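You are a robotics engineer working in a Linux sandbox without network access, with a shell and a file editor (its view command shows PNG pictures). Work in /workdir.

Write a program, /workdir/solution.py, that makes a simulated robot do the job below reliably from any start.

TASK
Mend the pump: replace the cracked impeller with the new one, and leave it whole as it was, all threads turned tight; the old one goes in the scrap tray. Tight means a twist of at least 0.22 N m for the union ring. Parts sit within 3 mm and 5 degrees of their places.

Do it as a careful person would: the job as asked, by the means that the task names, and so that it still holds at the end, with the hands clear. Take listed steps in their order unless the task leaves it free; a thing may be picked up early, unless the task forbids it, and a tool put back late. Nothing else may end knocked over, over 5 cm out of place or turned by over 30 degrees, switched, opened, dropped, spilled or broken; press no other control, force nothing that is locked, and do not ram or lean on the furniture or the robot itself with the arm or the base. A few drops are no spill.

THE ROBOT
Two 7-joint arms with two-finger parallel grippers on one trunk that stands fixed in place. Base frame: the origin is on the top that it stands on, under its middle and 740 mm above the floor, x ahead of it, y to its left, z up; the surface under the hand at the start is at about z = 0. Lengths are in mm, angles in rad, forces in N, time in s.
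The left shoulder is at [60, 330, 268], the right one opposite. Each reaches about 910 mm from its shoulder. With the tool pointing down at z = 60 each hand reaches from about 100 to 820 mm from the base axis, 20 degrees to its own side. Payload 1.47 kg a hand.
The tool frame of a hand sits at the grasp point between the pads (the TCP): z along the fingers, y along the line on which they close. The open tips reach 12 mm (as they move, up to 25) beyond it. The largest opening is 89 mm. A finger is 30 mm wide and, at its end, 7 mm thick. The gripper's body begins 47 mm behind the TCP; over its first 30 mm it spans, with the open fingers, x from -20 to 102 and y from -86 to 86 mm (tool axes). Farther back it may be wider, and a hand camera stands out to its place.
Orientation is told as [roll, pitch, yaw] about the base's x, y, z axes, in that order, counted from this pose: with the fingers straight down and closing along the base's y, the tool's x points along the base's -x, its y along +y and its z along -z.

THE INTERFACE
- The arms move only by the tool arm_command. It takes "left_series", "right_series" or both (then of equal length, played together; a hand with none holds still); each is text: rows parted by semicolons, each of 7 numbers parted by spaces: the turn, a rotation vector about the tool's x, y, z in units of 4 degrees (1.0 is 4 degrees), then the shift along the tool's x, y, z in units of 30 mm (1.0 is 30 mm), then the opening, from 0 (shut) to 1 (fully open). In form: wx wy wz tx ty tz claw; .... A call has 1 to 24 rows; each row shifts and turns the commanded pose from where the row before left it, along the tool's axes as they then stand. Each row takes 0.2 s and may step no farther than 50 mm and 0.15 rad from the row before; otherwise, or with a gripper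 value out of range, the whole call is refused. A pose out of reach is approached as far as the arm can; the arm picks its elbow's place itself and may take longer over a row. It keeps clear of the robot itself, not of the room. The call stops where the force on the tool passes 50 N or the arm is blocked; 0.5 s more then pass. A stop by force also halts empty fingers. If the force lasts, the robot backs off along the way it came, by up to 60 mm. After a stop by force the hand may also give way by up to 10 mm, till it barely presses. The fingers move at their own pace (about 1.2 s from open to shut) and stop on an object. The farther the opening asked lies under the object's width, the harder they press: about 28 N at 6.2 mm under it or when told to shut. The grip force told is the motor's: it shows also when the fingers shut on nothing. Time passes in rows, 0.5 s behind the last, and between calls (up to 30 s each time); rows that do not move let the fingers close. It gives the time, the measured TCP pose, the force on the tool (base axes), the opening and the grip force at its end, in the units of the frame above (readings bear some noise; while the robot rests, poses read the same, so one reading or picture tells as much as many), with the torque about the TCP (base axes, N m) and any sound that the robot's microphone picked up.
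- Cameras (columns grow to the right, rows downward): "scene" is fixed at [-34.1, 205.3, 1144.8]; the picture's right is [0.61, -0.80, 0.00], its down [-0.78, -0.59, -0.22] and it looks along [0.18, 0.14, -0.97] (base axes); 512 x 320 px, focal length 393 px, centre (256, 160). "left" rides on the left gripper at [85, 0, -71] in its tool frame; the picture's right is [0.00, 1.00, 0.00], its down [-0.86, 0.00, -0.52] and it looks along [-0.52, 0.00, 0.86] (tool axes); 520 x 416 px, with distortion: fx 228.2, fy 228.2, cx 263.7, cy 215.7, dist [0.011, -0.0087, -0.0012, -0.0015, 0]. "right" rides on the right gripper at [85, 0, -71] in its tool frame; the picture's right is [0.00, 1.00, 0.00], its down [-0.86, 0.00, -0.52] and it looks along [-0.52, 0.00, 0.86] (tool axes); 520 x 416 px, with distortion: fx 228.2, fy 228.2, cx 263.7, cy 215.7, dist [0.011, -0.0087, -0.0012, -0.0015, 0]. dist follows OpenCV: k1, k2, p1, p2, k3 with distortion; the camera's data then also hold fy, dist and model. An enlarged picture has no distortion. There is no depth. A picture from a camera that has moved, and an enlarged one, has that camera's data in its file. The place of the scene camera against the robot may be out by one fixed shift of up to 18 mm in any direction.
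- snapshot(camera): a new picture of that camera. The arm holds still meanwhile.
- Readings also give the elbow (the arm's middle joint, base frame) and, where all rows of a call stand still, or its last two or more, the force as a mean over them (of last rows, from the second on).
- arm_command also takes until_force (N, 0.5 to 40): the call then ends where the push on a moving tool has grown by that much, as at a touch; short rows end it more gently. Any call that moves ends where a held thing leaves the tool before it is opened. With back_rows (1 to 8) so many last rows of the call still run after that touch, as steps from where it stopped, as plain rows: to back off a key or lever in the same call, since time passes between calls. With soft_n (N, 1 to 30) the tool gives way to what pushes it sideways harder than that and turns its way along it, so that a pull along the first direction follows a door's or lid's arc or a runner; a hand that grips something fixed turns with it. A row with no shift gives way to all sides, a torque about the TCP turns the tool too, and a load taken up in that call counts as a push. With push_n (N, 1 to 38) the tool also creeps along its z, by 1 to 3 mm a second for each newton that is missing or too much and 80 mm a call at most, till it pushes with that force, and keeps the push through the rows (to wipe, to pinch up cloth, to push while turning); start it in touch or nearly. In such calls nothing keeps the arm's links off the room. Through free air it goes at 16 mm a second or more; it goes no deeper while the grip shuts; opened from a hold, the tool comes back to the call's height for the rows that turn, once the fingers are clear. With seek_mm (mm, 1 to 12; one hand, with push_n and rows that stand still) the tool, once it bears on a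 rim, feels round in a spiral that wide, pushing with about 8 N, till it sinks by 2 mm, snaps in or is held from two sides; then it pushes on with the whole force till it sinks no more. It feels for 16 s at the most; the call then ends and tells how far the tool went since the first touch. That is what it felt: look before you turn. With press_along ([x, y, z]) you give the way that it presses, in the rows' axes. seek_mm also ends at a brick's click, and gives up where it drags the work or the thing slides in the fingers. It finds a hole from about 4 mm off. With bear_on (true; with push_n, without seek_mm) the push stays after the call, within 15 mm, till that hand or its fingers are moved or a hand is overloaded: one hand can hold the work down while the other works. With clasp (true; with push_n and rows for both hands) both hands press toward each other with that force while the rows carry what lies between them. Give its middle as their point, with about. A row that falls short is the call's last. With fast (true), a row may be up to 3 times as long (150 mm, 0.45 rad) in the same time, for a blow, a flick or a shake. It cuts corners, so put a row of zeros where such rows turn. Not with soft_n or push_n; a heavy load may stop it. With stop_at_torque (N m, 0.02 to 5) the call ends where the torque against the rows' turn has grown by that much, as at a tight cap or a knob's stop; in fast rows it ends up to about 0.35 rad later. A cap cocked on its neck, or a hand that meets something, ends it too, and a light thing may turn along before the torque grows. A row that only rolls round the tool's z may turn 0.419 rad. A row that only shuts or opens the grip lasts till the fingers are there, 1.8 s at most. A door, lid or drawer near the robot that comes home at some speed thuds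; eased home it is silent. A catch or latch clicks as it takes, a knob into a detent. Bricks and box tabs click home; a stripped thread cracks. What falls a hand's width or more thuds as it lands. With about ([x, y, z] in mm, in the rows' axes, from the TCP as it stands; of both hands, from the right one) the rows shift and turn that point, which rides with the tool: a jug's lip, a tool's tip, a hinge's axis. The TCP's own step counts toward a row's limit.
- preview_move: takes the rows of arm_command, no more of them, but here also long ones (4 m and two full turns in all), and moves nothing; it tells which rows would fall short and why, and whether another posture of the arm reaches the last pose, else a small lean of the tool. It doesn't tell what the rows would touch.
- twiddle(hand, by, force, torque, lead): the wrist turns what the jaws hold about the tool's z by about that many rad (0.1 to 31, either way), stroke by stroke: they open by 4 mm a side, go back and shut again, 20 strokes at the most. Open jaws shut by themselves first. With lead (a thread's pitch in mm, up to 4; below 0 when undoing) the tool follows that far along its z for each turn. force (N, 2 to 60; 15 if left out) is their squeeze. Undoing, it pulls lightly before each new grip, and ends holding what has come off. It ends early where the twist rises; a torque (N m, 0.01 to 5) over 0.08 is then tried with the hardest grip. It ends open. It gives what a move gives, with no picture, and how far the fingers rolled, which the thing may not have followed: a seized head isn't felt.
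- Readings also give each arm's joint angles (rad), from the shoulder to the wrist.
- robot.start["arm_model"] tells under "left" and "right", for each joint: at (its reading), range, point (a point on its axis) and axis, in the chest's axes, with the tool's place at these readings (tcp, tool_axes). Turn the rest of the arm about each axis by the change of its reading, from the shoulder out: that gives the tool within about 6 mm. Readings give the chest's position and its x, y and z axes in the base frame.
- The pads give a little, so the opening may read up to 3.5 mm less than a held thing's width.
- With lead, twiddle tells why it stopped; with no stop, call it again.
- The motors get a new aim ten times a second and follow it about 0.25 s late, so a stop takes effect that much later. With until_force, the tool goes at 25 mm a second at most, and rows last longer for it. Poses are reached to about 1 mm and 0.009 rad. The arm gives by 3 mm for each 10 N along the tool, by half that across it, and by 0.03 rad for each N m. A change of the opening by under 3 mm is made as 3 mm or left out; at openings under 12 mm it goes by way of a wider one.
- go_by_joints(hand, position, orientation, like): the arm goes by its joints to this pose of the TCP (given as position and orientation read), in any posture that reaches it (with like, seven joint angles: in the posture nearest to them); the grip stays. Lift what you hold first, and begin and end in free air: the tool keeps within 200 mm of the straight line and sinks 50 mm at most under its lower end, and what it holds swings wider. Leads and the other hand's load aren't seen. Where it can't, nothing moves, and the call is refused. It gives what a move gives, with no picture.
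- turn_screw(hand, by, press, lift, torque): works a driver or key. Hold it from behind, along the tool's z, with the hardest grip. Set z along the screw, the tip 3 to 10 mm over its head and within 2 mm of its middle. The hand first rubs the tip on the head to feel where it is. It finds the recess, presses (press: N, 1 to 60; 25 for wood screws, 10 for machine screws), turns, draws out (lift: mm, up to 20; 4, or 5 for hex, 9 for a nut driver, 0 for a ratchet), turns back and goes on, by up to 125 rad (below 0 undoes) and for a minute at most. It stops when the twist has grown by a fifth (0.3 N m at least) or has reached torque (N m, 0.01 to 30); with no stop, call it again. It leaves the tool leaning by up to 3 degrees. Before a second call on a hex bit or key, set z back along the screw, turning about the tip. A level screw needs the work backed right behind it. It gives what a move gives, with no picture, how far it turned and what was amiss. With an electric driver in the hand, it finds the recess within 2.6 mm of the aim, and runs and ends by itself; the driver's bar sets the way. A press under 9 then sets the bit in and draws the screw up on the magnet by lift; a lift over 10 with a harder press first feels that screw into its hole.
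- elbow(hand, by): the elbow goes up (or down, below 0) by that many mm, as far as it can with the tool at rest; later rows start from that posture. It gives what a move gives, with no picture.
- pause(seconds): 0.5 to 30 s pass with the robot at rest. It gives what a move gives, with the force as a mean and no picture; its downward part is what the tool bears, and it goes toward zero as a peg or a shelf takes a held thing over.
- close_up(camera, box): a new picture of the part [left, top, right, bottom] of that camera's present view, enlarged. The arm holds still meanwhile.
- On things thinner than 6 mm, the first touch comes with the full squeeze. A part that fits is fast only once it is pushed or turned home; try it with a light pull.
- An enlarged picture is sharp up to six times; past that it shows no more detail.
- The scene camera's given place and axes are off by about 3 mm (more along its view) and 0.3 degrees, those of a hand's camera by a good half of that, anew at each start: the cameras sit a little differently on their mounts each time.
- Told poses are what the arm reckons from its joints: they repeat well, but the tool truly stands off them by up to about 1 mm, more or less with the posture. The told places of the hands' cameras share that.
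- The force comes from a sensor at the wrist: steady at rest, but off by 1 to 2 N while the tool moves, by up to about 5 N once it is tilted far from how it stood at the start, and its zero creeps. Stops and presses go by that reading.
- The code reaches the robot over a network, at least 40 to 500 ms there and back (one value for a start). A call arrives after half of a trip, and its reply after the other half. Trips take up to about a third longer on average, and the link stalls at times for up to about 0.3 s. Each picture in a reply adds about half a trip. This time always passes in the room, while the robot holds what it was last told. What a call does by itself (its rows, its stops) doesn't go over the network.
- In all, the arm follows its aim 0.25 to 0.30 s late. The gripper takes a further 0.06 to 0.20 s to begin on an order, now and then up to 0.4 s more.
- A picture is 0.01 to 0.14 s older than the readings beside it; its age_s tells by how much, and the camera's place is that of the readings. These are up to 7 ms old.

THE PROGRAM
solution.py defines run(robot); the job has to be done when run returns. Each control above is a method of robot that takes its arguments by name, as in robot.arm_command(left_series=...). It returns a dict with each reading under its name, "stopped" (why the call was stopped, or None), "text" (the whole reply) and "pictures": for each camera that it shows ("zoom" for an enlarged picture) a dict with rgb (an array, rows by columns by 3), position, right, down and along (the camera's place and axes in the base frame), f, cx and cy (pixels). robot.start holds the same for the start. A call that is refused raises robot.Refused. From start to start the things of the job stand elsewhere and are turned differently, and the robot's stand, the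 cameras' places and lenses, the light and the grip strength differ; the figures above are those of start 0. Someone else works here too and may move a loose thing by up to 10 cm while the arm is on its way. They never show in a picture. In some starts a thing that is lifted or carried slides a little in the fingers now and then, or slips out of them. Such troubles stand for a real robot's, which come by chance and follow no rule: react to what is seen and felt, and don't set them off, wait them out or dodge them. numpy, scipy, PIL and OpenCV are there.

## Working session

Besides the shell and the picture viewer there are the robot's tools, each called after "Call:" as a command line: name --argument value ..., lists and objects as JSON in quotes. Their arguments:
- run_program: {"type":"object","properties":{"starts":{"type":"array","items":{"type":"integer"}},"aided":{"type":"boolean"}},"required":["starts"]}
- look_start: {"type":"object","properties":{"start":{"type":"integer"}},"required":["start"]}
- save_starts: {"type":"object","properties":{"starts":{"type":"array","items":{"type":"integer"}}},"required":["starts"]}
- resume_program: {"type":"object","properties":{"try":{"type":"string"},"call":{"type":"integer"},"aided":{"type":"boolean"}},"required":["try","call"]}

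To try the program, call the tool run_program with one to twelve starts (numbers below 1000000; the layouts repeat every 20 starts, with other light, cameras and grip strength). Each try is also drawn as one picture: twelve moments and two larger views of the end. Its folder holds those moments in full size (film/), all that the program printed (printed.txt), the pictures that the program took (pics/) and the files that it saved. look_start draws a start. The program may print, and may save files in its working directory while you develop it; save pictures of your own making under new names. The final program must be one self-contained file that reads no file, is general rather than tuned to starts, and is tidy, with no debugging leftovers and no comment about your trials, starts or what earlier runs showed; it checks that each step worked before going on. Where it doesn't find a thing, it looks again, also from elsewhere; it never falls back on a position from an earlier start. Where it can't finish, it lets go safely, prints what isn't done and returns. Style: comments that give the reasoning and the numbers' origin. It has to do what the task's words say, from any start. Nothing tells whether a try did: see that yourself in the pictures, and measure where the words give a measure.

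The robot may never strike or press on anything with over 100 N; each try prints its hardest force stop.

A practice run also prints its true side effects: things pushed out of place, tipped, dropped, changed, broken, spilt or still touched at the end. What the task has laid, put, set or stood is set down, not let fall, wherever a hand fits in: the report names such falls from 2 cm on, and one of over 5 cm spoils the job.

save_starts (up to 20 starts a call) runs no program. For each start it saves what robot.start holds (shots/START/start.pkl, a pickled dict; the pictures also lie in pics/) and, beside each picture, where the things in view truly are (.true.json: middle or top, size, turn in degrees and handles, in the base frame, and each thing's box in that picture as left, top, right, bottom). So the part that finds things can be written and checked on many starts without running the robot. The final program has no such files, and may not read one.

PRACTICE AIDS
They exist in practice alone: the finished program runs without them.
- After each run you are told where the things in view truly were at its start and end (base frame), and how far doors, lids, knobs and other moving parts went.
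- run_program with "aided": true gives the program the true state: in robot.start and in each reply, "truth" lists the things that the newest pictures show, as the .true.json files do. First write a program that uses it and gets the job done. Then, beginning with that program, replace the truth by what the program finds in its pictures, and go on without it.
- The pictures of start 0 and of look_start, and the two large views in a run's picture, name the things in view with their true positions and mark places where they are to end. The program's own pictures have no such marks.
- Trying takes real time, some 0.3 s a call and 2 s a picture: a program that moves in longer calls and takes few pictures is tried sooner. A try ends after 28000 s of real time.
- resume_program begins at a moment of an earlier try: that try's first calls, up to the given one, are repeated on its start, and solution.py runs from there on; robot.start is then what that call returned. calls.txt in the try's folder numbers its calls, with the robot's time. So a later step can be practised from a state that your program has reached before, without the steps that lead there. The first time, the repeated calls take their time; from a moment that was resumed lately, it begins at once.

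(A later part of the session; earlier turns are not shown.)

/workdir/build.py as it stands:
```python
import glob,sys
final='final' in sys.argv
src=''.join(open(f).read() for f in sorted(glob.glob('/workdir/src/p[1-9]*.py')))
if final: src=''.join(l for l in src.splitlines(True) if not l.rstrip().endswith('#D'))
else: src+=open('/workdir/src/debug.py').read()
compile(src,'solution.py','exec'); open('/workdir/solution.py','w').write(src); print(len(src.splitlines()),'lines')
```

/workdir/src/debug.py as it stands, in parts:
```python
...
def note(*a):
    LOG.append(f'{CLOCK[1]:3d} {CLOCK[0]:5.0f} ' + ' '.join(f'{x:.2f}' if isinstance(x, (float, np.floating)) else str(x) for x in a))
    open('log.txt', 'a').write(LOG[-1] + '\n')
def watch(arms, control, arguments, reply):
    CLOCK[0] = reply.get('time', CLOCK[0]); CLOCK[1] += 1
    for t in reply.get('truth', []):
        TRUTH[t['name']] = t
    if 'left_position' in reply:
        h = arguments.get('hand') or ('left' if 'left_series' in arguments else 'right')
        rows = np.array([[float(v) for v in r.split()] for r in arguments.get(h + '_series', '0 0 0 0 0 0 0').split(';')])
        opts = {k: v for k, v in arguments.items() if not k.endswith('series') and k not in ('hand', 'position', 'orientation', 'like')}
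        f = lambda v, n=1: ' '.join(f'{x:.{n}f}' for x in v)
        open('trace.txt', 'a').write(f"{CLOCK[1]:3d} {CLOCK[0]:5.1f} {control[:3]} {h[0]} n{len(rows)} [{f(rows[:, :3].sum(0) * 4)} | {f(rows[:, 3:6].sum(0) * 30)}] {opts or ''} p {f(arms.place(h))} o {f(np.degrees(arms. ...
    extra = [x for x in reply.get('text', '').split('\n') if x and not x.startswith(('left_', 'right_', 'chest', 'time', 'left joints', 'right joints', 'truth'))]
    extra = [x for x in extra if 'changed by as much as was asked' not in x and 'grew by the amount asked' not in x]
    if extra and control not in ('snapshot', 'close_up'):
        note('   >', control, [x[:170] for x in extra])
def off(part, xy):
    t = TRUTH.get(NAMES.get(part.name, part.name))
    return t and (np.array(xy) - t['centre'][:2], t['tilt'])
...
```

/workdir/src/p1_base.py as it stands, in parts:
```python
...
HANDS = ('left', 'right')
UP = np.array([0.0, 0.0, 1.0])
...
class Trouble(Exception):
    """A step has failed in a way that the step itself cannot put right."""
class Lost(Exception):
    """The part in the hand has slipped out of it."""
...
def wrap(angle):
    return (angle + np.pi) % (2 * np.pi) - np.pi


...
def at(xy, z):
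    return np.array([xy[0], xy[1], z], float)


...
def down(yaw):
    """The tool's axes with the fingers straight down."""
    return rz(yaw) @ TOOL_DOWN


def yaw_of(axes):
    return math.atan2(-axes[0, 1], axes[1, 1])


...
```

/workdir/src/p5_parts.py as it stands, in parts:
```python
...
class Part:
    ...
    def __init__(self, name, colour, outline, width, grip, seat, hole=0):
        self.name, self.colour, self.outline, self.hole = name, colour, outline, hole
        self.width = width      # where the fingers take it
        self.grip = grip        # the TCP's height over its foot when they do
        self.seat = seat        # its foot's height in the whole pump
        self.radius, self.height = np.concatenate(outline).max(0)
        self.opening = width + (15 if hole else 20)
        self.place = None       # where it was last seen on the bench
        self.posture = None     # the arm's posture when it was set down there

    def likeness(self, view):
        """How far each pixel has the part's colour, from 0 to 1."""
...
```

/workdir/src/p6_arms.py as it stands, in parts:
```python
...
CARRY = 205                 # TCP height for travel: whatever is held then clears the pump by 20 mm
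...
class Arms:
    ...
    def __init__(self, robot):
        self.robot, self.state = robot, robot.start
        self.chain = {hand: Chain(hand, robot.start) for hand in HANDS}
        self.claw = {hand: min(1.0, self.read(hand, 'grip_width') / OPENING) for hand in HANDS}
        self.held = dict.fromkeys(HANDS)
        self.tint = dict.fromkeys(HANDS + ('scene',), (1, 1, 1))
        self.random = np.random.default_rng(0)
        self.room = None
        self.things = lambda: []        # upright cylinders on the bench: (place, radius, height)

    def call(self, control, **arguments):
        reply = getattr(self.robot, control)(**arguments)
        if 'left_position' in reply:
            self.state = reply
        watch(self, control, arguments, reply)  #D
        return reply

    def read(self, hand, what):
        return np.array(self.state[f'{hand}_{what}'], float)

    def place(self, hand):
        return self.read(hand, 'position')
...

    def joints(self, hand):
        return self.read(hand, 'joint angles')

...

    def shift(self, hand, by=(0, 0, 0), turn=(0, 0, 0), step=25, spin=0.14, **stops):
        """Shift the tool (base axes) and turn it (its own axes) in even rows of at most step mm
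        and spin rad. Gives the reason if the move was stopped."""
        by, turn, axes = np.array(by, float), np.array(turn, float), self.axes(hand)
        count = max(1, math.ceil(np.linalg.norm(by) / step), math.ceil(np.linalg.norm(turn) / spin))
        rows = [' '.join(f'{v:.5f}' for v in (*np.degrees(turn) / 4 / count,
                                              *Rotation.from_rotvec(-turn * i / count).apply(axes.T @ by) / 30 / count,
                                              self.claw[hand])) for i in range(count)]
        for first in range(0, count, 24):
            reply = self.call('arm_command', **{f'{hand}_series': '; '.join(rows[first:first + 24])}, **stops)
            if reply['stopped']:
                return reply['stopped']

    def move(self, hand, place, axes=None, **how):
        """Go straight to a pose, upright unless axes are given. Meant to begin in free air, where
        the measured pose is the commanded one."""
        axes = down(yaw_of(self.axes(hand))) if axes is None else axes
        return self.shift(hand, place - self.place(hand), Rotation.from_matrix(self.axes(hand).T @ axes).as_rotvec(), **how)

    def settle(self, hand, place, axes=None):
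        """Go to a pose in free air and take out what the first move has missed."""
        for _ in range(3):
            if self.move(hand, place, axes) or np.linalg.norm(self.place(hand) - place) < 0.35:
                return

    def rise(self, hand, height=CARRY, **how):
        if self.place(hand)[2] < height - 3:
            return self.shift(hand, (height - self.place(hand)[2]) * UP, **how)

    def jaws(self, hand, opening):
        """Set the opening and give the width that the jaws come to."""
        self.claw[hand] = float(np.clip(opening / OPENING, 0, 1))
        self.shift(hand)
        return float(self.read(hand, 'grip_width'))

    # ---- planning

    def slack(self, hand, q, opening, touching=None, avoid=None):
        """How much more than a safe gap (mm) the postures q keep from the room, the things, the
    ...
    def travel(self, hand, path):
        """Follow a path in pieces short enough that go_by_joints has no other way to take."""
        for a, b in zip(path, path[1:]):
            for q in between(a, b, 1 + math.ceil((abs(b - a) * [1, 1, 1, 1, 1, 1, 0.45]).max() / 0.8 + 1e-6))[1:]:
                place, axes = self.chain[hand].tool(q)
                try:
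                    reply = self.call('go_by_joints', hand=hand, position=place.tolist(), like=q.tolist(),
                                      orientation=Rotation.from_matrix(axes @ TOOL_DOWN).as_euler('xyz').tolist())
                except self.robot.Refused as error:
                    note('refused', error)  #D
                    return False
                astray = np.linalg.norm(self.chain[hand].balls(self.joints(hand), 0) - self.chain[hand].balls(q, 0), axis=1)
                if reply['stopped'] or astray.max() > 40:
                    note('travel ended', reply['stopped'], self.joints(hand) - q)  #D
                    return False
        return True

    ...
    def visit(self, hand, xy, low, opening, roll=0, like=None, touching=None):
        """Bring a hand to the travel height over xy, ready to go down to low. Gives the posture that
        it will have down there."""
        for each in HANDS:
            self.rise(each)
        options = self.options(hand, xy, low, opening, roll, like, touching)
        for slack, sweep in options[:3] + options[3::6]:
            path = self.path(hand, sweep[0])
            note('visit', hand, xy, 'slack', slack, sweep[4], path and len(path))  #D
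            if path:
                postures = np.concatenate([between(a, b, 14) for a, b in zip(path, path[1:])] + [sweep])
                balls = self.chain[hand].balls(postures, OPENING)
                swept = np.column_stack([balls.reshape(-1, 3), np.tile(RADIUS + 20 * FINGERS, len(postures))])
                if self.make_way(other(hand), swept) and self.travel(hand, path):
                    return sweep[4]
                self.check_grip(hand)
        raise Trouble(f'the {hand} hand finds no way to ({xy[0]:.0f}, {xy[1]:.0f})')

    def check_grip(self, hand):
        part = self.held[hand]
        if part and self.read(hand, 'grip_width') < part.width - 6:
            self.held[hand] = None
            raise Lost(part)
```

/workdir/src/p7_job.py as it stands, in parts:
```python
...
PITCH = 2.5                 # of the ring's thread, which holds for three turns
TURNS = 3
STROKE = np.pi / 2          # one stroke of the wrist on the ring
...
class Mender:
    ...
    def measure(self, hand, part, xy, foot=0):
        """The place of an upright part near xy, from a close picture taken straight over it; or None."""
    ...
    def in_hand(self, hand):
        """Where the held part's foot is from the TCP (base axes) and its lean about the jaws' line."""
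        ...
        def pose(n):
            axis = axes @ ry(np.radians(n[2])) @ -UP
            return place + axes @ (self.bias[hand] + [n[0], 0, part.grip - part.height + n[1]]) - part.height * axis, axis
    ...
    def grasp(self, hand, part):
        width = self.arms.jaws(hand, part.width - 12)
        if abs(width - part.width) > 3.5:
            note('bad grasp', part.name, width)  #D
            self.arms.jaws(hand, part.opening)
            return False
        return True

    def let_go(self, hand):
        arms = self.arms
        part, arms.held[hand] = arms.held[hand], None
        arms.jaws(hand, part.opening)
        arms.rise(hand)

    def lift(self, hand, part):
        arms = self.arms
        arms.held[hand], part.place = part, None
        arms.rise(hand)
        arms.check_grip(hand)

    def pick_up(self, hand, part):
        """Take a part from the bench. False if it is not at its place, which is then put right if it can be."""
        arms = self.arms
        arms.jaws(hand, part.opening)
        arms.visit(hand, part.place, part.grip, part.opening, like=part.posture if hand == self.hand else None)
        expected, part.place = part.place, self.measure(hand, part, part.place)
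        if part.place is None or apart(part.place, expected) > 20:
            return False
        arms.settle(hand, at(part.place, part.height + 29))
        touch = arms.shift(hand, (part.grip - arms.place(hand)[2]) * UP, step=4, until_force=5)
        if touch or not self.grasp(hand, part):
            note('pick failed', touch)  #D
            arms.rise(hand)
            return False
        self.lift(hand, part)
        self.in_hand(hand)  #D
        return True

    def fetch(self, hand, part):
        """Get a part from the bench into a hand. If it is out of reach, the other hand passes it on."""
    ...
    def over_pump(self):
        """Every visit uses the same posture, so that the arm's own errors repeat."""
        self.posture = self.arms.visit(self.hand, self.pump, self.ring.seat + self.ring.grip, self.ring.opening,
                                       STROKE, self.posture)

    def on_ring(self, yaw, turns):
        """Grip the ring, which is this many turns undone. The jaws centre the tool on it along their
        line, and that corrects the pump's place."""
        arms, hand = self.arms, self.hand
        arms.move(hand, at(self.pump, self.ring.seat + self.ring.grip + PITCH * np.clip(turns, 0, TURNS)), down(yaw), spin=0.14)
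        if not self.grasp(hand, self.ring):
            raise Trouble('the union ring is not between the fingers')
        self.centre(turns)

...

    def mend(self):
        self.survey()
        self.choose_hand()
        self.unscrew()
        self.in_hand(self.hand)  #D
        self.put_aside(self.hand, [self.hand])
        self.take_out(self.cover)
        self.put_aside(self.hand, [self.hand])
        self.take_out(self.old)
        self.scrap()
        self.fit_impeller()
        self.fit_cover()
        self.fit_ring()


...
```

```bash
cd /workdir && tail -14 runs/015_start12/trace.txt | cut -c1-215; tail -12 runs/015_start12/log.txt | cut -c1-250
```

```text
 98 208.6 arm r n14 [0.0 0.0 0.0 | 0.0 0.1 21.0] {'until_force': 2.5} p 330.3 120.8 52.6 o -0.2 -0.1 120.0 F 0.0 0.0 0.4 T 0.01 0.02 0.00 w 14.8 g 28 q 0.78 0.45 0.26 2.01 -0.17 0.70 2.20 STOP
 99 210.2 arm r n1 [0.0 0.0 0.0 | 0.0 0.0 0.0]  p 330.3 120.8 52.5 o -0.2 -0.1 120.0 F 0.0 -0.2 -0.2 T 0.02 0.01 0.00 w 34.8 g 0 q 0.78 0.45 0.26 2.01 -0.17 0.70 2.20 
100 212.5 arm r n7 [0.0 0.0 0.0 | -0.3 -0.5 -152.5]  p 330.2 120.7 205.5 o -0.2 -0.1 120.0 F -0.1 -0.3 -0.2 T 0.04 -0.01 0.00 w 34.8 g 0 q 0.75 0.21 0.30 1.86 -0.07 1.08 2.13 
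101 213.7 arm r n1 [0.0 0.0 0.0 | 0.0 0.0 0.0]  p 330.3 120.9 205.0 o -0.2 -0.1 120.0 F 0.0 -0.3 -0.1 T 0.05 0.01 0.01 w 34.8 g 0 q 0.75 0.21 0.30 1.86 -0.07 1.08 2.13 
102 216.3 go_ r n1 [0.0 0.0 0.0 | 0.0 0.0 0.0]  p 160.3 198.5 204.9 o 0.2 0.1 150.0 F 0.2 -0.1 -0.2 T 0.01 0.04 0.00 w 34.8 g 0 q 1.13 0.26 0.28 1.80 -0.08 1.10 1.96 
103 218.5 arm r n2 [0.2 -0.1 0.0 | -1.0 -1.1 49.9]  p 159.2 200.4 156.0 o -0.2 -0.3 150.0 F -0.1 -0.3 -0.3 T 0.05 -0.01 0.00 w 34.8 g 0 q 1.13 0.31 0.28 1.87 -0.10 0.97 1.98 
104 219.6 arm r n1 [-0.2 0.3 0.0 | 1.0 0.1 1.0]  p 160.2 200.2 154.8 o 0.0 0.1 150.0 F 0.0 -0.3 -0.3 T 0.06 0.01 0.00 w 34.8 g 0 q 1.13 0.31 0.28 1.87 -0.10 0.97 1.98 
105 220.8 arm r n1 [0.0 -0.1 0.0 | 0.0 0.4 -0.2]  p 160.3 200.3 154.9 o 0.0 0.1 150.0 F 0.0 -0.3 -0.4 T 0.06 0.01 0.01 w 34.8 g 0 q 1.13 0.31 0.28 1.87 -0.10 0.97 1.98 
106 222.8 arm r n5 [0.0 0.0 0.0 | -0.0 0.0 17.9] {'until_force': 6} p 160.2 200.7 136.7 o 0.1 0.1 150.0 F 0.1 -0.3 -0.1 T 0.05 0.03 0.00 w 34.8 g 0 q 1.13 0.34 0.27 1.89 -0.12 0.93 1.99 
107 224.6 arm r n1 [0.0 0.0 0.0 | 0.0 0.0 0.0]  p 159.8 200.4 137.2 o 0.1 0.1 150.0 F 0.0 -0.5 -0.1 T 0.02 0.02 0.02 w 14.0 g 28 q 1.13 0.34 0.28 1.89 -0.12 0.93 1.99 
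108 226.7 arm r n6 [0.0 0.0 0.0 | 0.0 0.0 -6.0]  p 159.7 199.6 137.6 o 0.0 0.0 150.0 F 0.8 4.4 -10.7 T 0.25 -0.02 0.01 w 14.0 g 28 q 1.13 0.34 0.28 1.89 -0.11 0.93 1.99 
109 230.2 arm r n12 [0.0 0.0 0.0 | 0.0 0.0 -24.0]  p 159.4 200.2 167.1 o 0.0 0.1 150.0 F 0.1 -0.3 -0.8 T 0.05 0.02 0.00 w 14.0 g 27 q 1.13 0.30 0.28 1.85 -0.10 1.00 1.98 
110 231.8 arm r n2 [0.0 0.0 0.0 | 0.1 0.0 -37.9]  p 159.7 199.7 205.2 o 0.1 0.1 150.0 F -0.1 -0.2 -0.7 T 0.03 -0.01 0.00 w 14.0 g 28 q 1.13 0.26 0.29 1.79 -0.08 1.10 1.97 
112 234.4 go_ r n1 [0.0 0.0 0.0 | 0.0 0.0 0.0]  p 447.3 -175.3 215.5 o 0.4 -0.9 88.2 F 0.6 -1.3 -1.2 T 0.16 0.03 0.02 w 1.2 g 0 q 0.57 -0.16 -0.19 2.25 -0.02 1.05 2.00 STOP
 92   195 pull [160.3 199.3 188.5] [-0.1 -0.3 -0.5] None
 94   196 in hand cover [ 5.3  -5.34  4.61] 0.74 true (array([ 0.32,  0.02, -0.7 ]), 0) k04h
 94   196 visit right [330. 120.] slack 52.00 [ 0.78  0.44  0.27  2.01 -0.18  0.71  2.2 ] 2
 96   198 spot [330. 120.] 1.00 1.00 true (array([ 0.21, -0.11, -0.  ]), 0)
 98   209 set down cover [ 0.3  0.8 -0.4] [0.  0.  0.4]
101   214 visit right [160.  199.8] slack 23.97 [ 1.14  0.35  0.27  1.9  -0.12  0.9   1.99] 2
108   227 pull [159.7 199.6 137.6] [  0.8   4.4 -10.7] None
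109   230 pull [159.4 200.2 167.1] [ 0.1 -0.3 -0.8] None
111   232 in hand cracked impeller [-5.62  3.16 39.4 ] 0.83 true (array([ 0.04, -0.48,  0.2 ]), 1) k05h
111   232 visit right [ 442.5 -260. ] slack 62.00 [ 0.58  0.05 -0.39  2.54  0.03  0.56  1.99] 2
112   234    > go_by_joints ['heard: thud, thud', 'stopped (right hand): the held thing left the tool; the commanded pose is now the measured one']
112   234 travel ended stopped (right hand): the held thing left the tool; the commanded pose is now the measured one [ 0.01  0.11  0.18 -0.12  0.1   0.02 -0.11]
```

```bash
cd /workdir && grep -E "screw|over|tighten|lower|sought|>" runs/015_start2/log.txt | cut -c1-200 | tail -24; tail -16 runs/015_start2/trace.txt | cut -c1-175; grep -h ">" runs/01[345]*/log.txt | cut -c10-260 | sed 's/[0-9.]\+/N/g' | sort | uniq -c | sort -rn | head
```

```text
272   517    > arm_command ['head pan, tilt: [0.103, 1.161]']
273   520    > arm_command ['head pan, tilt: [0.103, 1.161]']
274   522    > arm_command ['head pan, tilt: [0.103, 1.161]']
275   528    > arm_command ['head pan, tilt: [0.103, 1.161]']
275   528 screw -0.75 [110.5 149.4 126.1] [ 16.3 -23.5   8.1] [-0.52 -0.32  0.05] False
276   529    > arm_command ['head pan, tilt: [0.103, 1.161]']
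277   532    > arm_command ['head pan, tilt: [0.103, 1.161]']
278   534    > arm_command ['head pan, tilt: [0.103, 1.161]']
279   539    > arm_command ['head pan, tilt: [0.103, 1.161]']
279   539 screw -1.00 [105.5 152.3 125.9] [ 10.9 -19.5   6.9] [-0.51 -0.33 -0.02] False
280   542    > arm_command ['head pan, tilt: [0.103, 1.161]']
280   542 over [-0.34 -0.29  0.02]
281   543    > arm_command ['head pan, tilt: [0.103, 1.161]']
282   547    > arm_command ['head pan, tilt: [0.103, 1.161]']
283   548    > arm_command ['head pan, tilt: [0.103, 1.161]']
284   553    > arm_command ['head pan, tilt: [0.103, 1.161]']
284   553 tighten 17.34 [-0.45 -0.58  0.13] False
285   555    > arm_command ['head pan, tilt: [0.103, 1.161]']
286   556    > arm_command ['head pan, tilt: [0.103, 1.161]']
287   558    > arm_command ['head pan, tilt: [0.103, 1.161]']
288   562    > arm_command ['head pan, tilt: [0.103, 1.161]']
288   562 tighten 17.80 [-0.4  -0.53  0.1 ] False
289   564    > arm_command ['head pan, tilt: [0.103, 1.161]']
290   566    > arm_command ['head pan, tilt: [0.103, 1.161]']
275 527.5 arm r n16 [0.0 0.0 90.0 | -0.0 0.0 0.6] {'stop_at_torque': 0.15} p 110.5 149.4 126.1 o 0.1 0.2 149.6 F 16.3 -23.5 8.1 T -0.52 -0.32 0.05 w 57.0 g 28 q 1.06 0.19 0.41
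276 529.2 arm r n1 [0.0 0.0 0.0 | 0.0 0.0 0.0]  p 110.6 149.3 126.1 o 0.1 0.1 149.8 F -1.0 -0.2 1.2 T 0.07 -0.12 0.02 w 73.3 g 0 q 1.06 0.19 0.42 2.14 -0.10 0.83 2.07 
277 532.3 arm r n12 [0.2 0.0 -90.2 | -0.5 -0.7 0.1]  p 104.1 158.3 126.7 o -0.7 0.9 -119.8 F 8.1 -6.8 2.8 T -0.08 -0.36 0.01 w 75.5 g 7 q 0.90 0.22 0.60 2.13 -0.16 0.82 0.55 
278 533.9 arm r n1 [0.0 0.0 0.0 | 0.0 0.0 0.0]  p 112.2 154.3 130.8 o 0.2 0.8 -120.3 F 19.7 -21.4 14.1 T -0.37 -0.53 0.11 w 57.3 g 28 q 0.89 0.20 0.59 2.13 -0.17 0.84 0.55 
279 539.0 arm r n16 [0.0 0.0 90.0 | -0.0 0.0 0.6] {'stop_at_torque': 0.15} p 105.5 152.3 125.9 o 0.0 0.1 150.0 F 10.9 -19.5 6.9 T -0.51 -0.33 -0.02 w 57.0 g 28 q 1.07 0.20 0.4
280 541.7 arm r n10 [0.0 0.0 15.5 | 0.0 0.0 0.0]  p 106.4 153.2 125.9 o 0.0 -0.4 134.6 F 10.7 -17.2 5.7 T -0.34 -0.29 0.02 w 57.0 g 28 q 1.09 0.19 0.40 2.13 -0.09 0.83 2.33 
281 543.4 arm r n1 [0.0 0.0 0.0 | 0.0 0.0 0.0]  p 106.4 153.1 125.9 o 0.1 -0.4 134.8 F -0.9 -0.4 1.3 T 0.09 -0.11 0.01 w 73.3 g 0 q 1.09 0.20 0.40 2.13 -0.09 0.83 2.33 
282 546.9 arm r n14 [-0.3 0.4 -105.2 | 2.7 2.8 -0.1]  p 103.8 156.3 127.0 o -0.7 1.1 -120.1 F 3.4 -5.1 1.8 T -0.02 -0.18 -0.03 w 74.2 g 4 q 0.89 0.21 0.61 2.14 -0.16 0.81 0.55
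283 548.4 arm r n1 [0.0 0.0 0.0 | 0.0 0.0 0.0]  p 112.2 153.5 128.8 o 0.2 1.1 -120.3 F 14.4 -12.1 7.5 T -0.29 -0.48 0.05 w 57.3 g 28 q 0.89 0.20 0.60 2.14 -0.17 0.83 0.55 
284 553.1 arm r n20 [0.0 0.0 17.2 | 0.0 0.0 0.0] {'stop_at_torque': 0.35} p 113.0 152.8 128.7 o 0.1 0.8 -137.3 F 15.3 -14.1 8.3 T -0.45 -0.58 0.13 w 57.3 g 28 q 0.92 0.20 0.56
285 554.8 arm r n1 [0.0 0.0 0.0 | 0.0 0.0 0.0]  p 113.1 152.7 128.7 o 0.2 0.9 -137.1 F -0.9 -0.3 1.0 T 0.07 -0.11 0.01 w 72.3 g 0 q 0.92 0.20 0.56 2.13 -0.16 0.83 0.83 
286 556.3 arm r n3 [0.3 -0.9 -17.1 | -4.1 -0.4 2.7]  p 102.7 154.7 126.7 o -0.8 0.7 -120.4 F 6.5 -4.0 5.0 T -0.10 -0.33 -0.02 w 74.2 g 6 q 0.89 0.21 0.61 2.14 -0.15 0.82 0.55 
287 557.8 arm r n1 [0.0 0.0 0.0 | 0.0 0.0 0.0]  p 110.8 151.3 129.7 o 0.1 0.4 -120.9 F 17.3 -15.4 13.5 T -0.36 -0.61 0.01 w 57.0 g 28 q 0.89 0.20 0.60 2.14 -0.16 0.84 0.55 
288 562.5 arm r n20 [0.0 0.0 17.2 | 0.0 0.0 0.0] {'stop_at_torque': 0.35} p 111.2 151.0 129.6 o 0.1 0.3 -137.8 F 18.2 -16.2 15.1 T -0.40 -0.53 0.10 w 57.0 g 28 q 0.92 0.20 0.5
289 564.1 arm r n1 [0.0 0.0 0.0 | 0.0 0.0 0.0]  p 111.3 150.9 129.5 o 0.2 0.3 -137.8 F -1.3 -0.2 1.1 T 0.05 -0.17 0.02 w 73.3 g 0 q 0.92 0.20 0.57 2.13 -0.15 0.84 0.84 
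290 566.0 arm r n6 [0.0 0.0 0.0 | 0.7 0.4 -135.5]  p 99.9 152.1 260.5 o -1.5 -0.1 -137.1 F -0.9 -0.6 1.0 T 0.10 -0.11 0.00 w 73.3 g 0 q 0.88 0.02 0.60 1.93 0.01 1.18 0.73 
    344     > arm_command ['head pan, tilt: [N, N]']
     42     > go_by_joints ['head pan, tilt: [N, N]']
      8     > arm_command ["stopped in row N (left hand): the force on the tool changed by as much as was asked; the commanded pose now lies on the row's line, as far along as the tool got"]
      3     > arm_command ['stopped in row N (left hand): the torque grew by the amount asked; the commanded pose is now the measured one']
      1     > go_by_joints ['heard: thud, thud', 'stopped (right hand): the held thing left the tool; the commanded pose is now the measured one']
      1     > arm_command ['the right tool went since the first touch: [N, N, -N]', 'stopped in row N (right hand): it sank and bears again, or is held from two sides; the commanded pose is now the measured one']
      1     > arm_command ['the right tool went since the first touch: [N, -N, N]', 'stopped in row N (right hand): it sank and bears again, or is held from two sides; the commanded pose is now the measured one']
      1     > arm_command ['the left tool went since the first touch: [N, N, -N]']
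      1     > arm_command ['stopped in row N (right hand): the held thing left the tool; the commanded pose is now the measured one']
```

View /workdir/runs/015_start12/film.png

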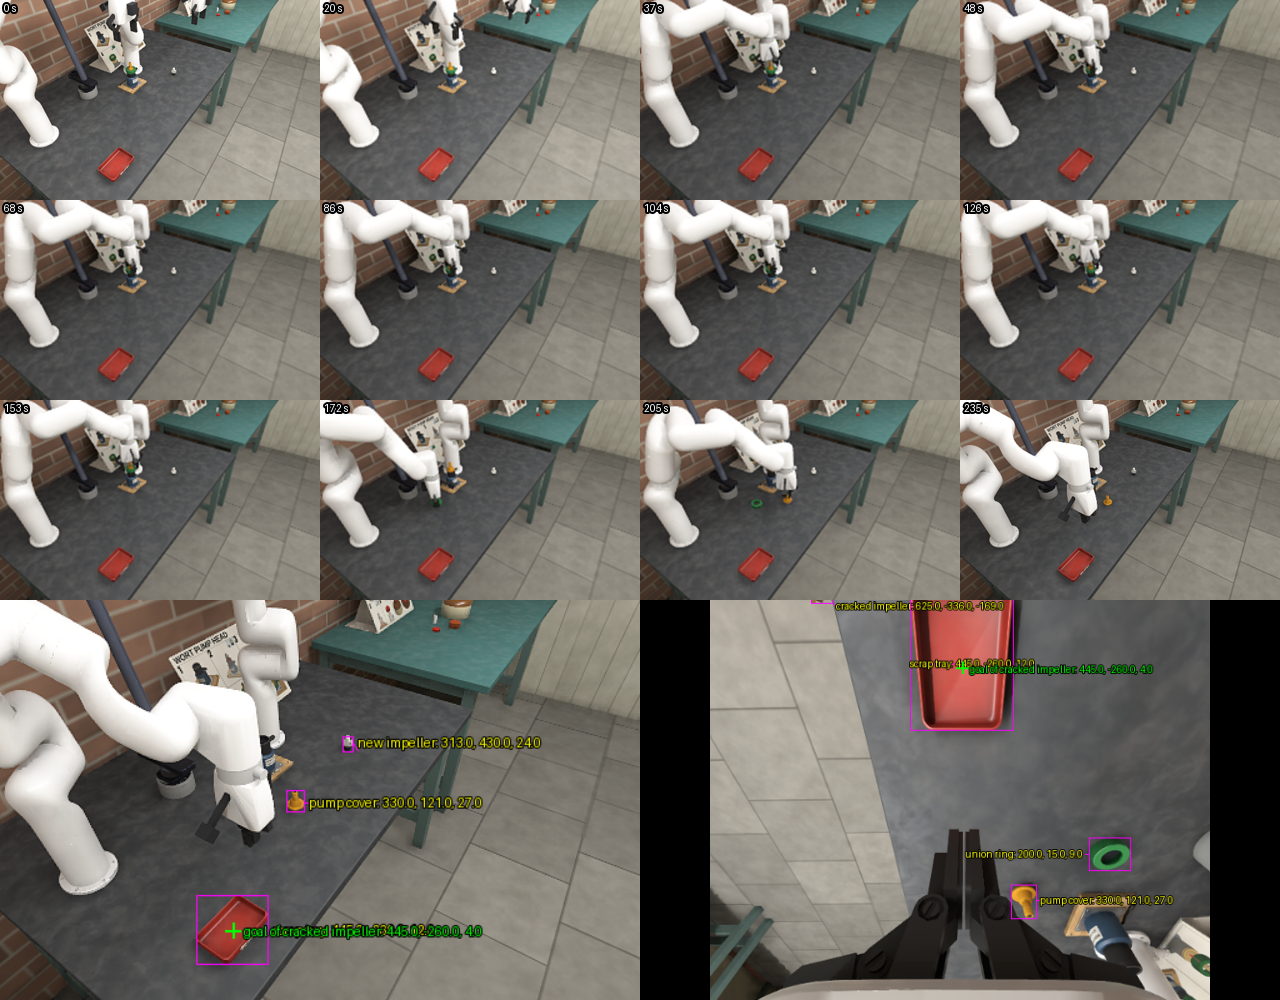

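```bash
cd /workdir && cat > ed.py <<'EOF'
def sub(f,a,b):
    f='/workdir/src/'+f; s=open(f).read(); assert s.count(a)==1,(f,a,s.count(a)); open(f,'w').write(s.replace(a,b))
def span(f,a,b,new):
    """replace from the start of a up to the start of b"""
    f='/workdir/src/'+f; s=open(f).read(); assert s.count(a)==1,(f,a,s.count(a)); i=s.index(a); j=s.index(b,i+1) if b else len(s); open(f,'w').write(s[:i]+new+s[j:])
EOF
python - <<'EOF'
from ed import *
sub('p6_arms.py','''        self.held = dict.fromkeys(HANDS)
''','''        self.held = dict.fromkeys(HANDS)
        # Rows count from the commanded pose, which no reading tells: a hand that a grip has pulled
        # aside stays there until it moves again. So it is kept track of here.
        self.aim = {hand: self.pose(hand) for hand in HANDS}
''')
sub('p6_arms.py','''        watch(self, control, arguments, reply)  #D
        return reply
''','''        watch(self, control, arguments, reply)  #D
        for hand, part in self.held.items():
            if part and self.read(hand, 'grip_width') < part.width - 6:
                self.held[hand], self.aim[hand], part.place = None, self.pose(hand), self.place(hand)[:2]
                raise Lost(part)
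        return reply
''')
sub('p6_arms.py','''    def joints(self, hand):''','''    def pose(self, hand):
        return self.place(hand), self.axes(hand)

    def joints(self, hand):''')
span('p6_arms.py','    def shift(self','    def jaws(self','''    def shift(self, hand, by=(0, 0, 0), turn=(0, 0, 0), step=25, spin=0.14, **stops):
        """Shift the tool (base axes) and turn it (its own axes) in even rows of at most step mm
        and spin rad. Gives the reason if the move was stopped."""
        by, turn, (place, axes) = np.array(by, float), np.array(turn, float), self.aim[hand]
        count = max(1, math.ceil(np.linalg.norm(by) / step), math.ceil(np.linalg.norm(turn) / spin))
        rows = [' '.join(f'{v:.5f}' for v in (*np.degrees(turn) / 4 / count,
                                              *Rotation.from_rotvec(-turn * i / count).apply(axes.T @ by) / 30 / count,
                                              self.claw[hand])) for i in range(count)]
        for first in range(0, count, 24):
            stopped = self.call('arm_command', **{f'{hand}_series': '; '.join(rows[first:first + 24])}, **stops)['stopped']
            if stopped or 'push_n' in stops:
                self.aim[hand] = self.pose(hand)
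                return stopped
        self.aim[hand] = place + by, axes @ Rotation.from_rotvec(turn).as_matrix()

    def move(self, hand, place, axes=None, **how):
        """Go straight to a pose, upright unless axes are given."""
        here, now = self.aim[hand]
        axes = down(yaw_of(now)) if axes is None else axes
        return self.shift(hand, place - here, Rotation.from_matrix(now.T @ axes).as_rotvec(), **how)

    def settle(self, hand, place, axes=None):
        """Go to a pose in free air and take out what the first move has missed."""
        axes = down(yaw_of(self.aim[hand][1])) if axes is None else axes
        for _ in range(3):
            stopped = self.move(hand, place, axes)
            self.aim[hand] = self.pose(hand)
            if stopped or np.linalg.norm(self.place(hand) - place) < 0.35:
                return

    def sink(self, hand, height, **how):
        return self.shift(hand, (height - self.aim[hand][0][2]) * UP, **how)

    def rise(self, hand, height=CARRY, **how):
        if self.place(hand)[2] < height - 3:
            return self.sink(hand, height, **how)

''')
sub('p6_arms.py','''                astray = np.linalg''','''                self.aim[hand] = self.pose(hand)
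                astray = np.linalg''')
sub('p6_arms.py','''                self.check_grip(hand)
''','')
span('p6_arms.py','''
    def check_grip''',None,'')
s=open('src/p7_job.py').read()
s=s.replace("        arms.check_grip(hand)\n","")
s=s.replace("arms.shift(hand, (part.grip - arms.place(hand)[2]) * UP, step=4, until_force=5)","arms.sink(hand, part.grip, step=4, until_force=5)")
open('src/p7_job.py','w').write(s)
span('p7_job.py','    def on_ring(self','    def mend(self','''    def feel(self, part):
        """The TCP's height when the fingertips touch the top of a part on the pump."""
        arms, hand = self.arms, self.hand
        opening, reach = (38, 24) if part.hole else (0, 25)     # on the ring they stand beside the cover's cone
        top = part.seat + part.height + reach
        arms.jaws(hand, opening)
        arms.settle(hand, at(self.pump, max(top + 4, min(arms.place(hand)[2], top + 18))))
        arms.sink(hand, top - 6, step=1.5, until_force=3)
        height = arms.place(hand)[2]
        note('feel', part.name, height, height - top)  #D
        return height

    def on_ring(self, yaw, turns):
        """Take a new grip on the ring, which is this many turns undone."""
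        arms, hand, ring = self.arms, self.hand, self.ring
        place = at(self.pump, ring.seat + ring.grip + PITCH * np.clip(turns, 0, TURNS))
        arms.jaws(hand, ring.opening)
        arms.shift(hand, (place - arms.aim[hand][0]) * UP, wrap(yaw_of(arms.aim[hand][1]) - yaw) * UP, spin=0.3)
        if np.linalg.norm(place - arms.aim[hand][0]) > 0.4 or arms.aim[hand][1][2, 2] > -math.cos(0.008):
            arms.move(hand, place)
        if not self.grasp(hand, ring):
            raise Trouble('the union ring is not between the fingers')
        self.centre(turns)

    def centre(self, turns):
        """The jaws centre the tool on the ring along their line, and that corrects the pump's place."""
        if turns < TURNS - 1:
            line = self.arms.axes(self.hand)[:2, 1]
            self.pump = self.pump + line * (line @ (self.arms.place(self.hand)[:2] - self.pump))

    def unscrew(self):
        arms, hand, ring = self.arms, self.hand, self.ring
        self.over_pump()
        seen = self.measure(hand, ring, self.pump, ring.seat)
        if seen is None:
            raise Trouble('the union ring is not on the pump')
        self.pump, axes, turns = seen, arms.axes(hand), 0
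        self.over_pump()
        yaw = yaw_of(arms.axes(hand))
        ring.top = self.feel(ring)
        arms.shift(hand, 6 * UP)
        arms.jaws(hand, ring.opening)
        if arms.sink(hand, ring.seat + ring.grip, step=4, until_force=8):
            raise Trouble('something is in the way of the fingers at the union ring')
        while turns < 2 * TURNS:
            self.on_ring(yaw, turns)
            stop = arms.shift(hand, PITCH * STROKE / (2 * np.pi) * UP, -STROKE * UP, spin=0.14 if turns == 0 else 0.25)
            turns += STROKE / (2 * np.pi)
            self.centre(turns)
            note('undo', turns, self.pump, arms.place(hand), arms.read(hand, 'wrist_force'), arms.read(hand, 'wrist_torque'), bool(stop))  #D
            # A light pull tells whether the thread has let go: if not, the arm gives way by under 10 mm.
            if turns > TURNS and not arms.shift(hand, 16 * UP, step=2, until_force=7):
                self.bias[hand] = axes.T @ at(seen - self.pump, 0)
                note('bias', self.bias[hand], 'pump off', off(self.cover, self.pump))  #D
                return self.lift(hand, ring)
        raise Trouble('the union ring does not come off')

    def take_out(self, part):
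        """Lift the cover off the pump, or pull the impeller off its spindle."""
        arms, hand = self.arms, self.hand
        self.over_pump()
        part.top = self.feel(part)
        for _ in range(3):
            arms.shift(hand, 4 * UP)
            arms.jaws(hand, part.opening)
            arms.settle(hand, at(self.pump, part.seat + part.height + 29))
            touch = arms.sink(hand, part.seat + part.grip, step=4, until_force=6)
            if not touch and self.grasp(hand, part):
                # The arm gives way by up to 28 mm before a tight impeller begins to move.
                stop = arms.shift(hand, 46 * UP, step=2)
                note('pull', arms.place(hand), arms.read(hand, 'wrist_force'), stop)  #D
                if abs(arms.read(hand, 'grip_width') - part.width) < 3.5:
                    self.lift(hand, part)
                    self.in_hand(hand)  #D
                    return
            arms.jaws(hand, part.opening)
            arms.rise(hand)
        raise Trouble(f'the {part.name} does not come out')

    def lower_in(self, part, rest):
        """Lower the held part down the pump's axis until it bears; its foot should then be at rest."""
        arms, hand = self.arms, self.hand
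        self.over_pump()
        self.in_hand(hand)  #D
        arms.move(hand, at(self.pump, 130 + part.grip), until_force=8)
        arms.settle(hand, at(self.pump, 122 + part.grip))
        arms.sink(hand, rest + part.grip - 6, step=2, until_force=4)
        high = arms.place(hand)[2] - part.grip - rest
        note('lower', part.name, arms.place(hand) - at(self.pump, rest + part.grip), arms.read(hand, 'wrist_force'))  #D
        if high > (17 if part is self.new else 2):
            arms.shift(hand, push_n=9, seek_mm=3)
            high = arms.place(hand)[2] - part.grip - rest
            note('sought', part.name, arms.place(hand) - at(self.pump, rest + part.grip), arms.read(hand, 'wrist_force'))  #D
        return high

    def fit_impeller(self):
        arms, hand, new = self.arms, self.hand, self.new
        self.fetch(hand, new)
        self.lower_in(new, new.seat)
        arms.shift(hand, -1e-3 * UP, step=1e-4, push_n=37)
        note('pushed', arms.place(hand)[2] - new.seat - new.grip, arms.read(hand, 'wrist_force'))  #D
        self.let_go(hand)
        note('new', self.feel(new) - self.old.top)  #D
        arms.rise(hand)

    def fit_cover(self):
        self.fetch(self.hand, self.cover)
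        self.lower_in(self.cover, self.cover.seat)
        self.let_go(self.hand)
        note('cover', self.feel(self.cover) - self.cover.top)  #D

    def fit_ring(self):
        arms, hand, ring = self.arms, self.hand, self.ring
        self.fetch(hand, ring)
        self.lower_in(ring, ring.seat + PITCH * TURNS)
        yaw = yaw_of(arms.axes(hand)) + STROKE
        arms.held[hand] = None
        turns = TURNS
        while turns > -2:
            self.on_ring(yaw, turns)
            stop = arms.shift(hand, -PITCH * STROKE / (2 * np.pi) * UP, STROKE * UP, spin=0.2 if turns > 0.6 else 0.1, stop_at_torque=0.15)
            turns -= wrap(yaw - yaw_of(arms.axes(hand))) / (2 * np.pi)
            note('screw', turns, arms.place(hand), arms.read(hand, 'wrist_force'), arms.read(hand, 'wrist_torque'), bool(stop))  #D
            if stop:
                self.on_ring(yaw, turns)
                arms.shift(hand, turn=0.27 * UP, spin=0.03)
                note('over', np.degrees(wrap(yaw - yaw_of(arms.axes(hand)))), arms.read(hand, 'wrist_torque'))  #D
                if arms.read(hand, 'wrist_torque')[2] > 0.35:
                    break
        arms.jaws(hand, ring.opening)
        arms.rise(hand, ring.top + 8)
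        note('ring', self.feel(ring) - ring.top)  #D
        arms.rise(hand, CARRY + 60)

''')
sub('p5_parts.py',"        self.posture = None     # the arm's posture when it was set down there\n","        self.posture = None     # the arm's posture when it was set down there\n        self.top = None         # the TCP's height with the fingertips on it in the whole pump\n")
sub('debug.py',"('left_', 'right_', 'chest',","('left_', 'right_', 'head pan', 'chest',")
sub('debug.py',"if 'changed by as much as was asked' not in x","if 'changed by as much' not in x")
EOF
python build.py
```

```text
1210 lines
```

Call:
run_program --starts '[4,2]' --aided true

```text
start 4: the program ran to its end; ended at 490 s after 276 calls; force stops 0; side effects: none; picture: runs/016_start4/film.png
truly, at the start (base frame, mm): new impeller middle [172.0, 267.0, 24.0], turned 60.0 degrees; pump cover middle [260.0, 300.0, 133.0], turned 90.0 degrees; union ring middle [260.0, 300.0, 111.0], turned 90.0 degrees; scrap top [545.0, -160.0, 4.0], turned 89.0 degrees
truly, at the end (base frame, mm): pump cover middle [260.0, 301.0, 133.0], turned 90.0 degrees; union ring middle [260.0, 300.0, 111.0], turned 87.0 degrees; cracked impeller middle [551.0, -160.0, 28.0], turned 30.0 degrees; scrap top [545.0, -160.0, 4.0], turned 89.0 degrees; leaflet middle [60.0, 633.0, 133.0], turned 88.0 degrees
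calls 276 time 490.1

start 2: the program ran to its end; ended at 477 s after 272 calls; force stops 0; side effects: none; picture: runs/016_start2/film.png
truly, at the start (base frame, mm): new impeller middle [163.0, 258.0, 24.0], turned -104.0 degrees; pump cover middle [110.0, 150.0, 133.0], turned 90.0 degrees; union ring middle [110.0, 150.0, 111.0], turned 90.0 degrees; scrap top [395.0, -310.0, 4.0], turned 89.0 degrees
truly, at the end (base frame, mm): pump cover middle [110.0, 151.0, 133.0], turned 95.0 degrees; union ring middle [110.0, 150.0, 111.0], turned 88.0 degrees; cracked impeller middle [396.0, -299.0, 28.0], turned 14.0 degrees; scrap top [395.0, -310.0, 4.0], turned 89.0 degrees; leaflet middle [-146.0, 346.0, 133.0], turned 101.0 degrees
calls 272 time 477.0
```

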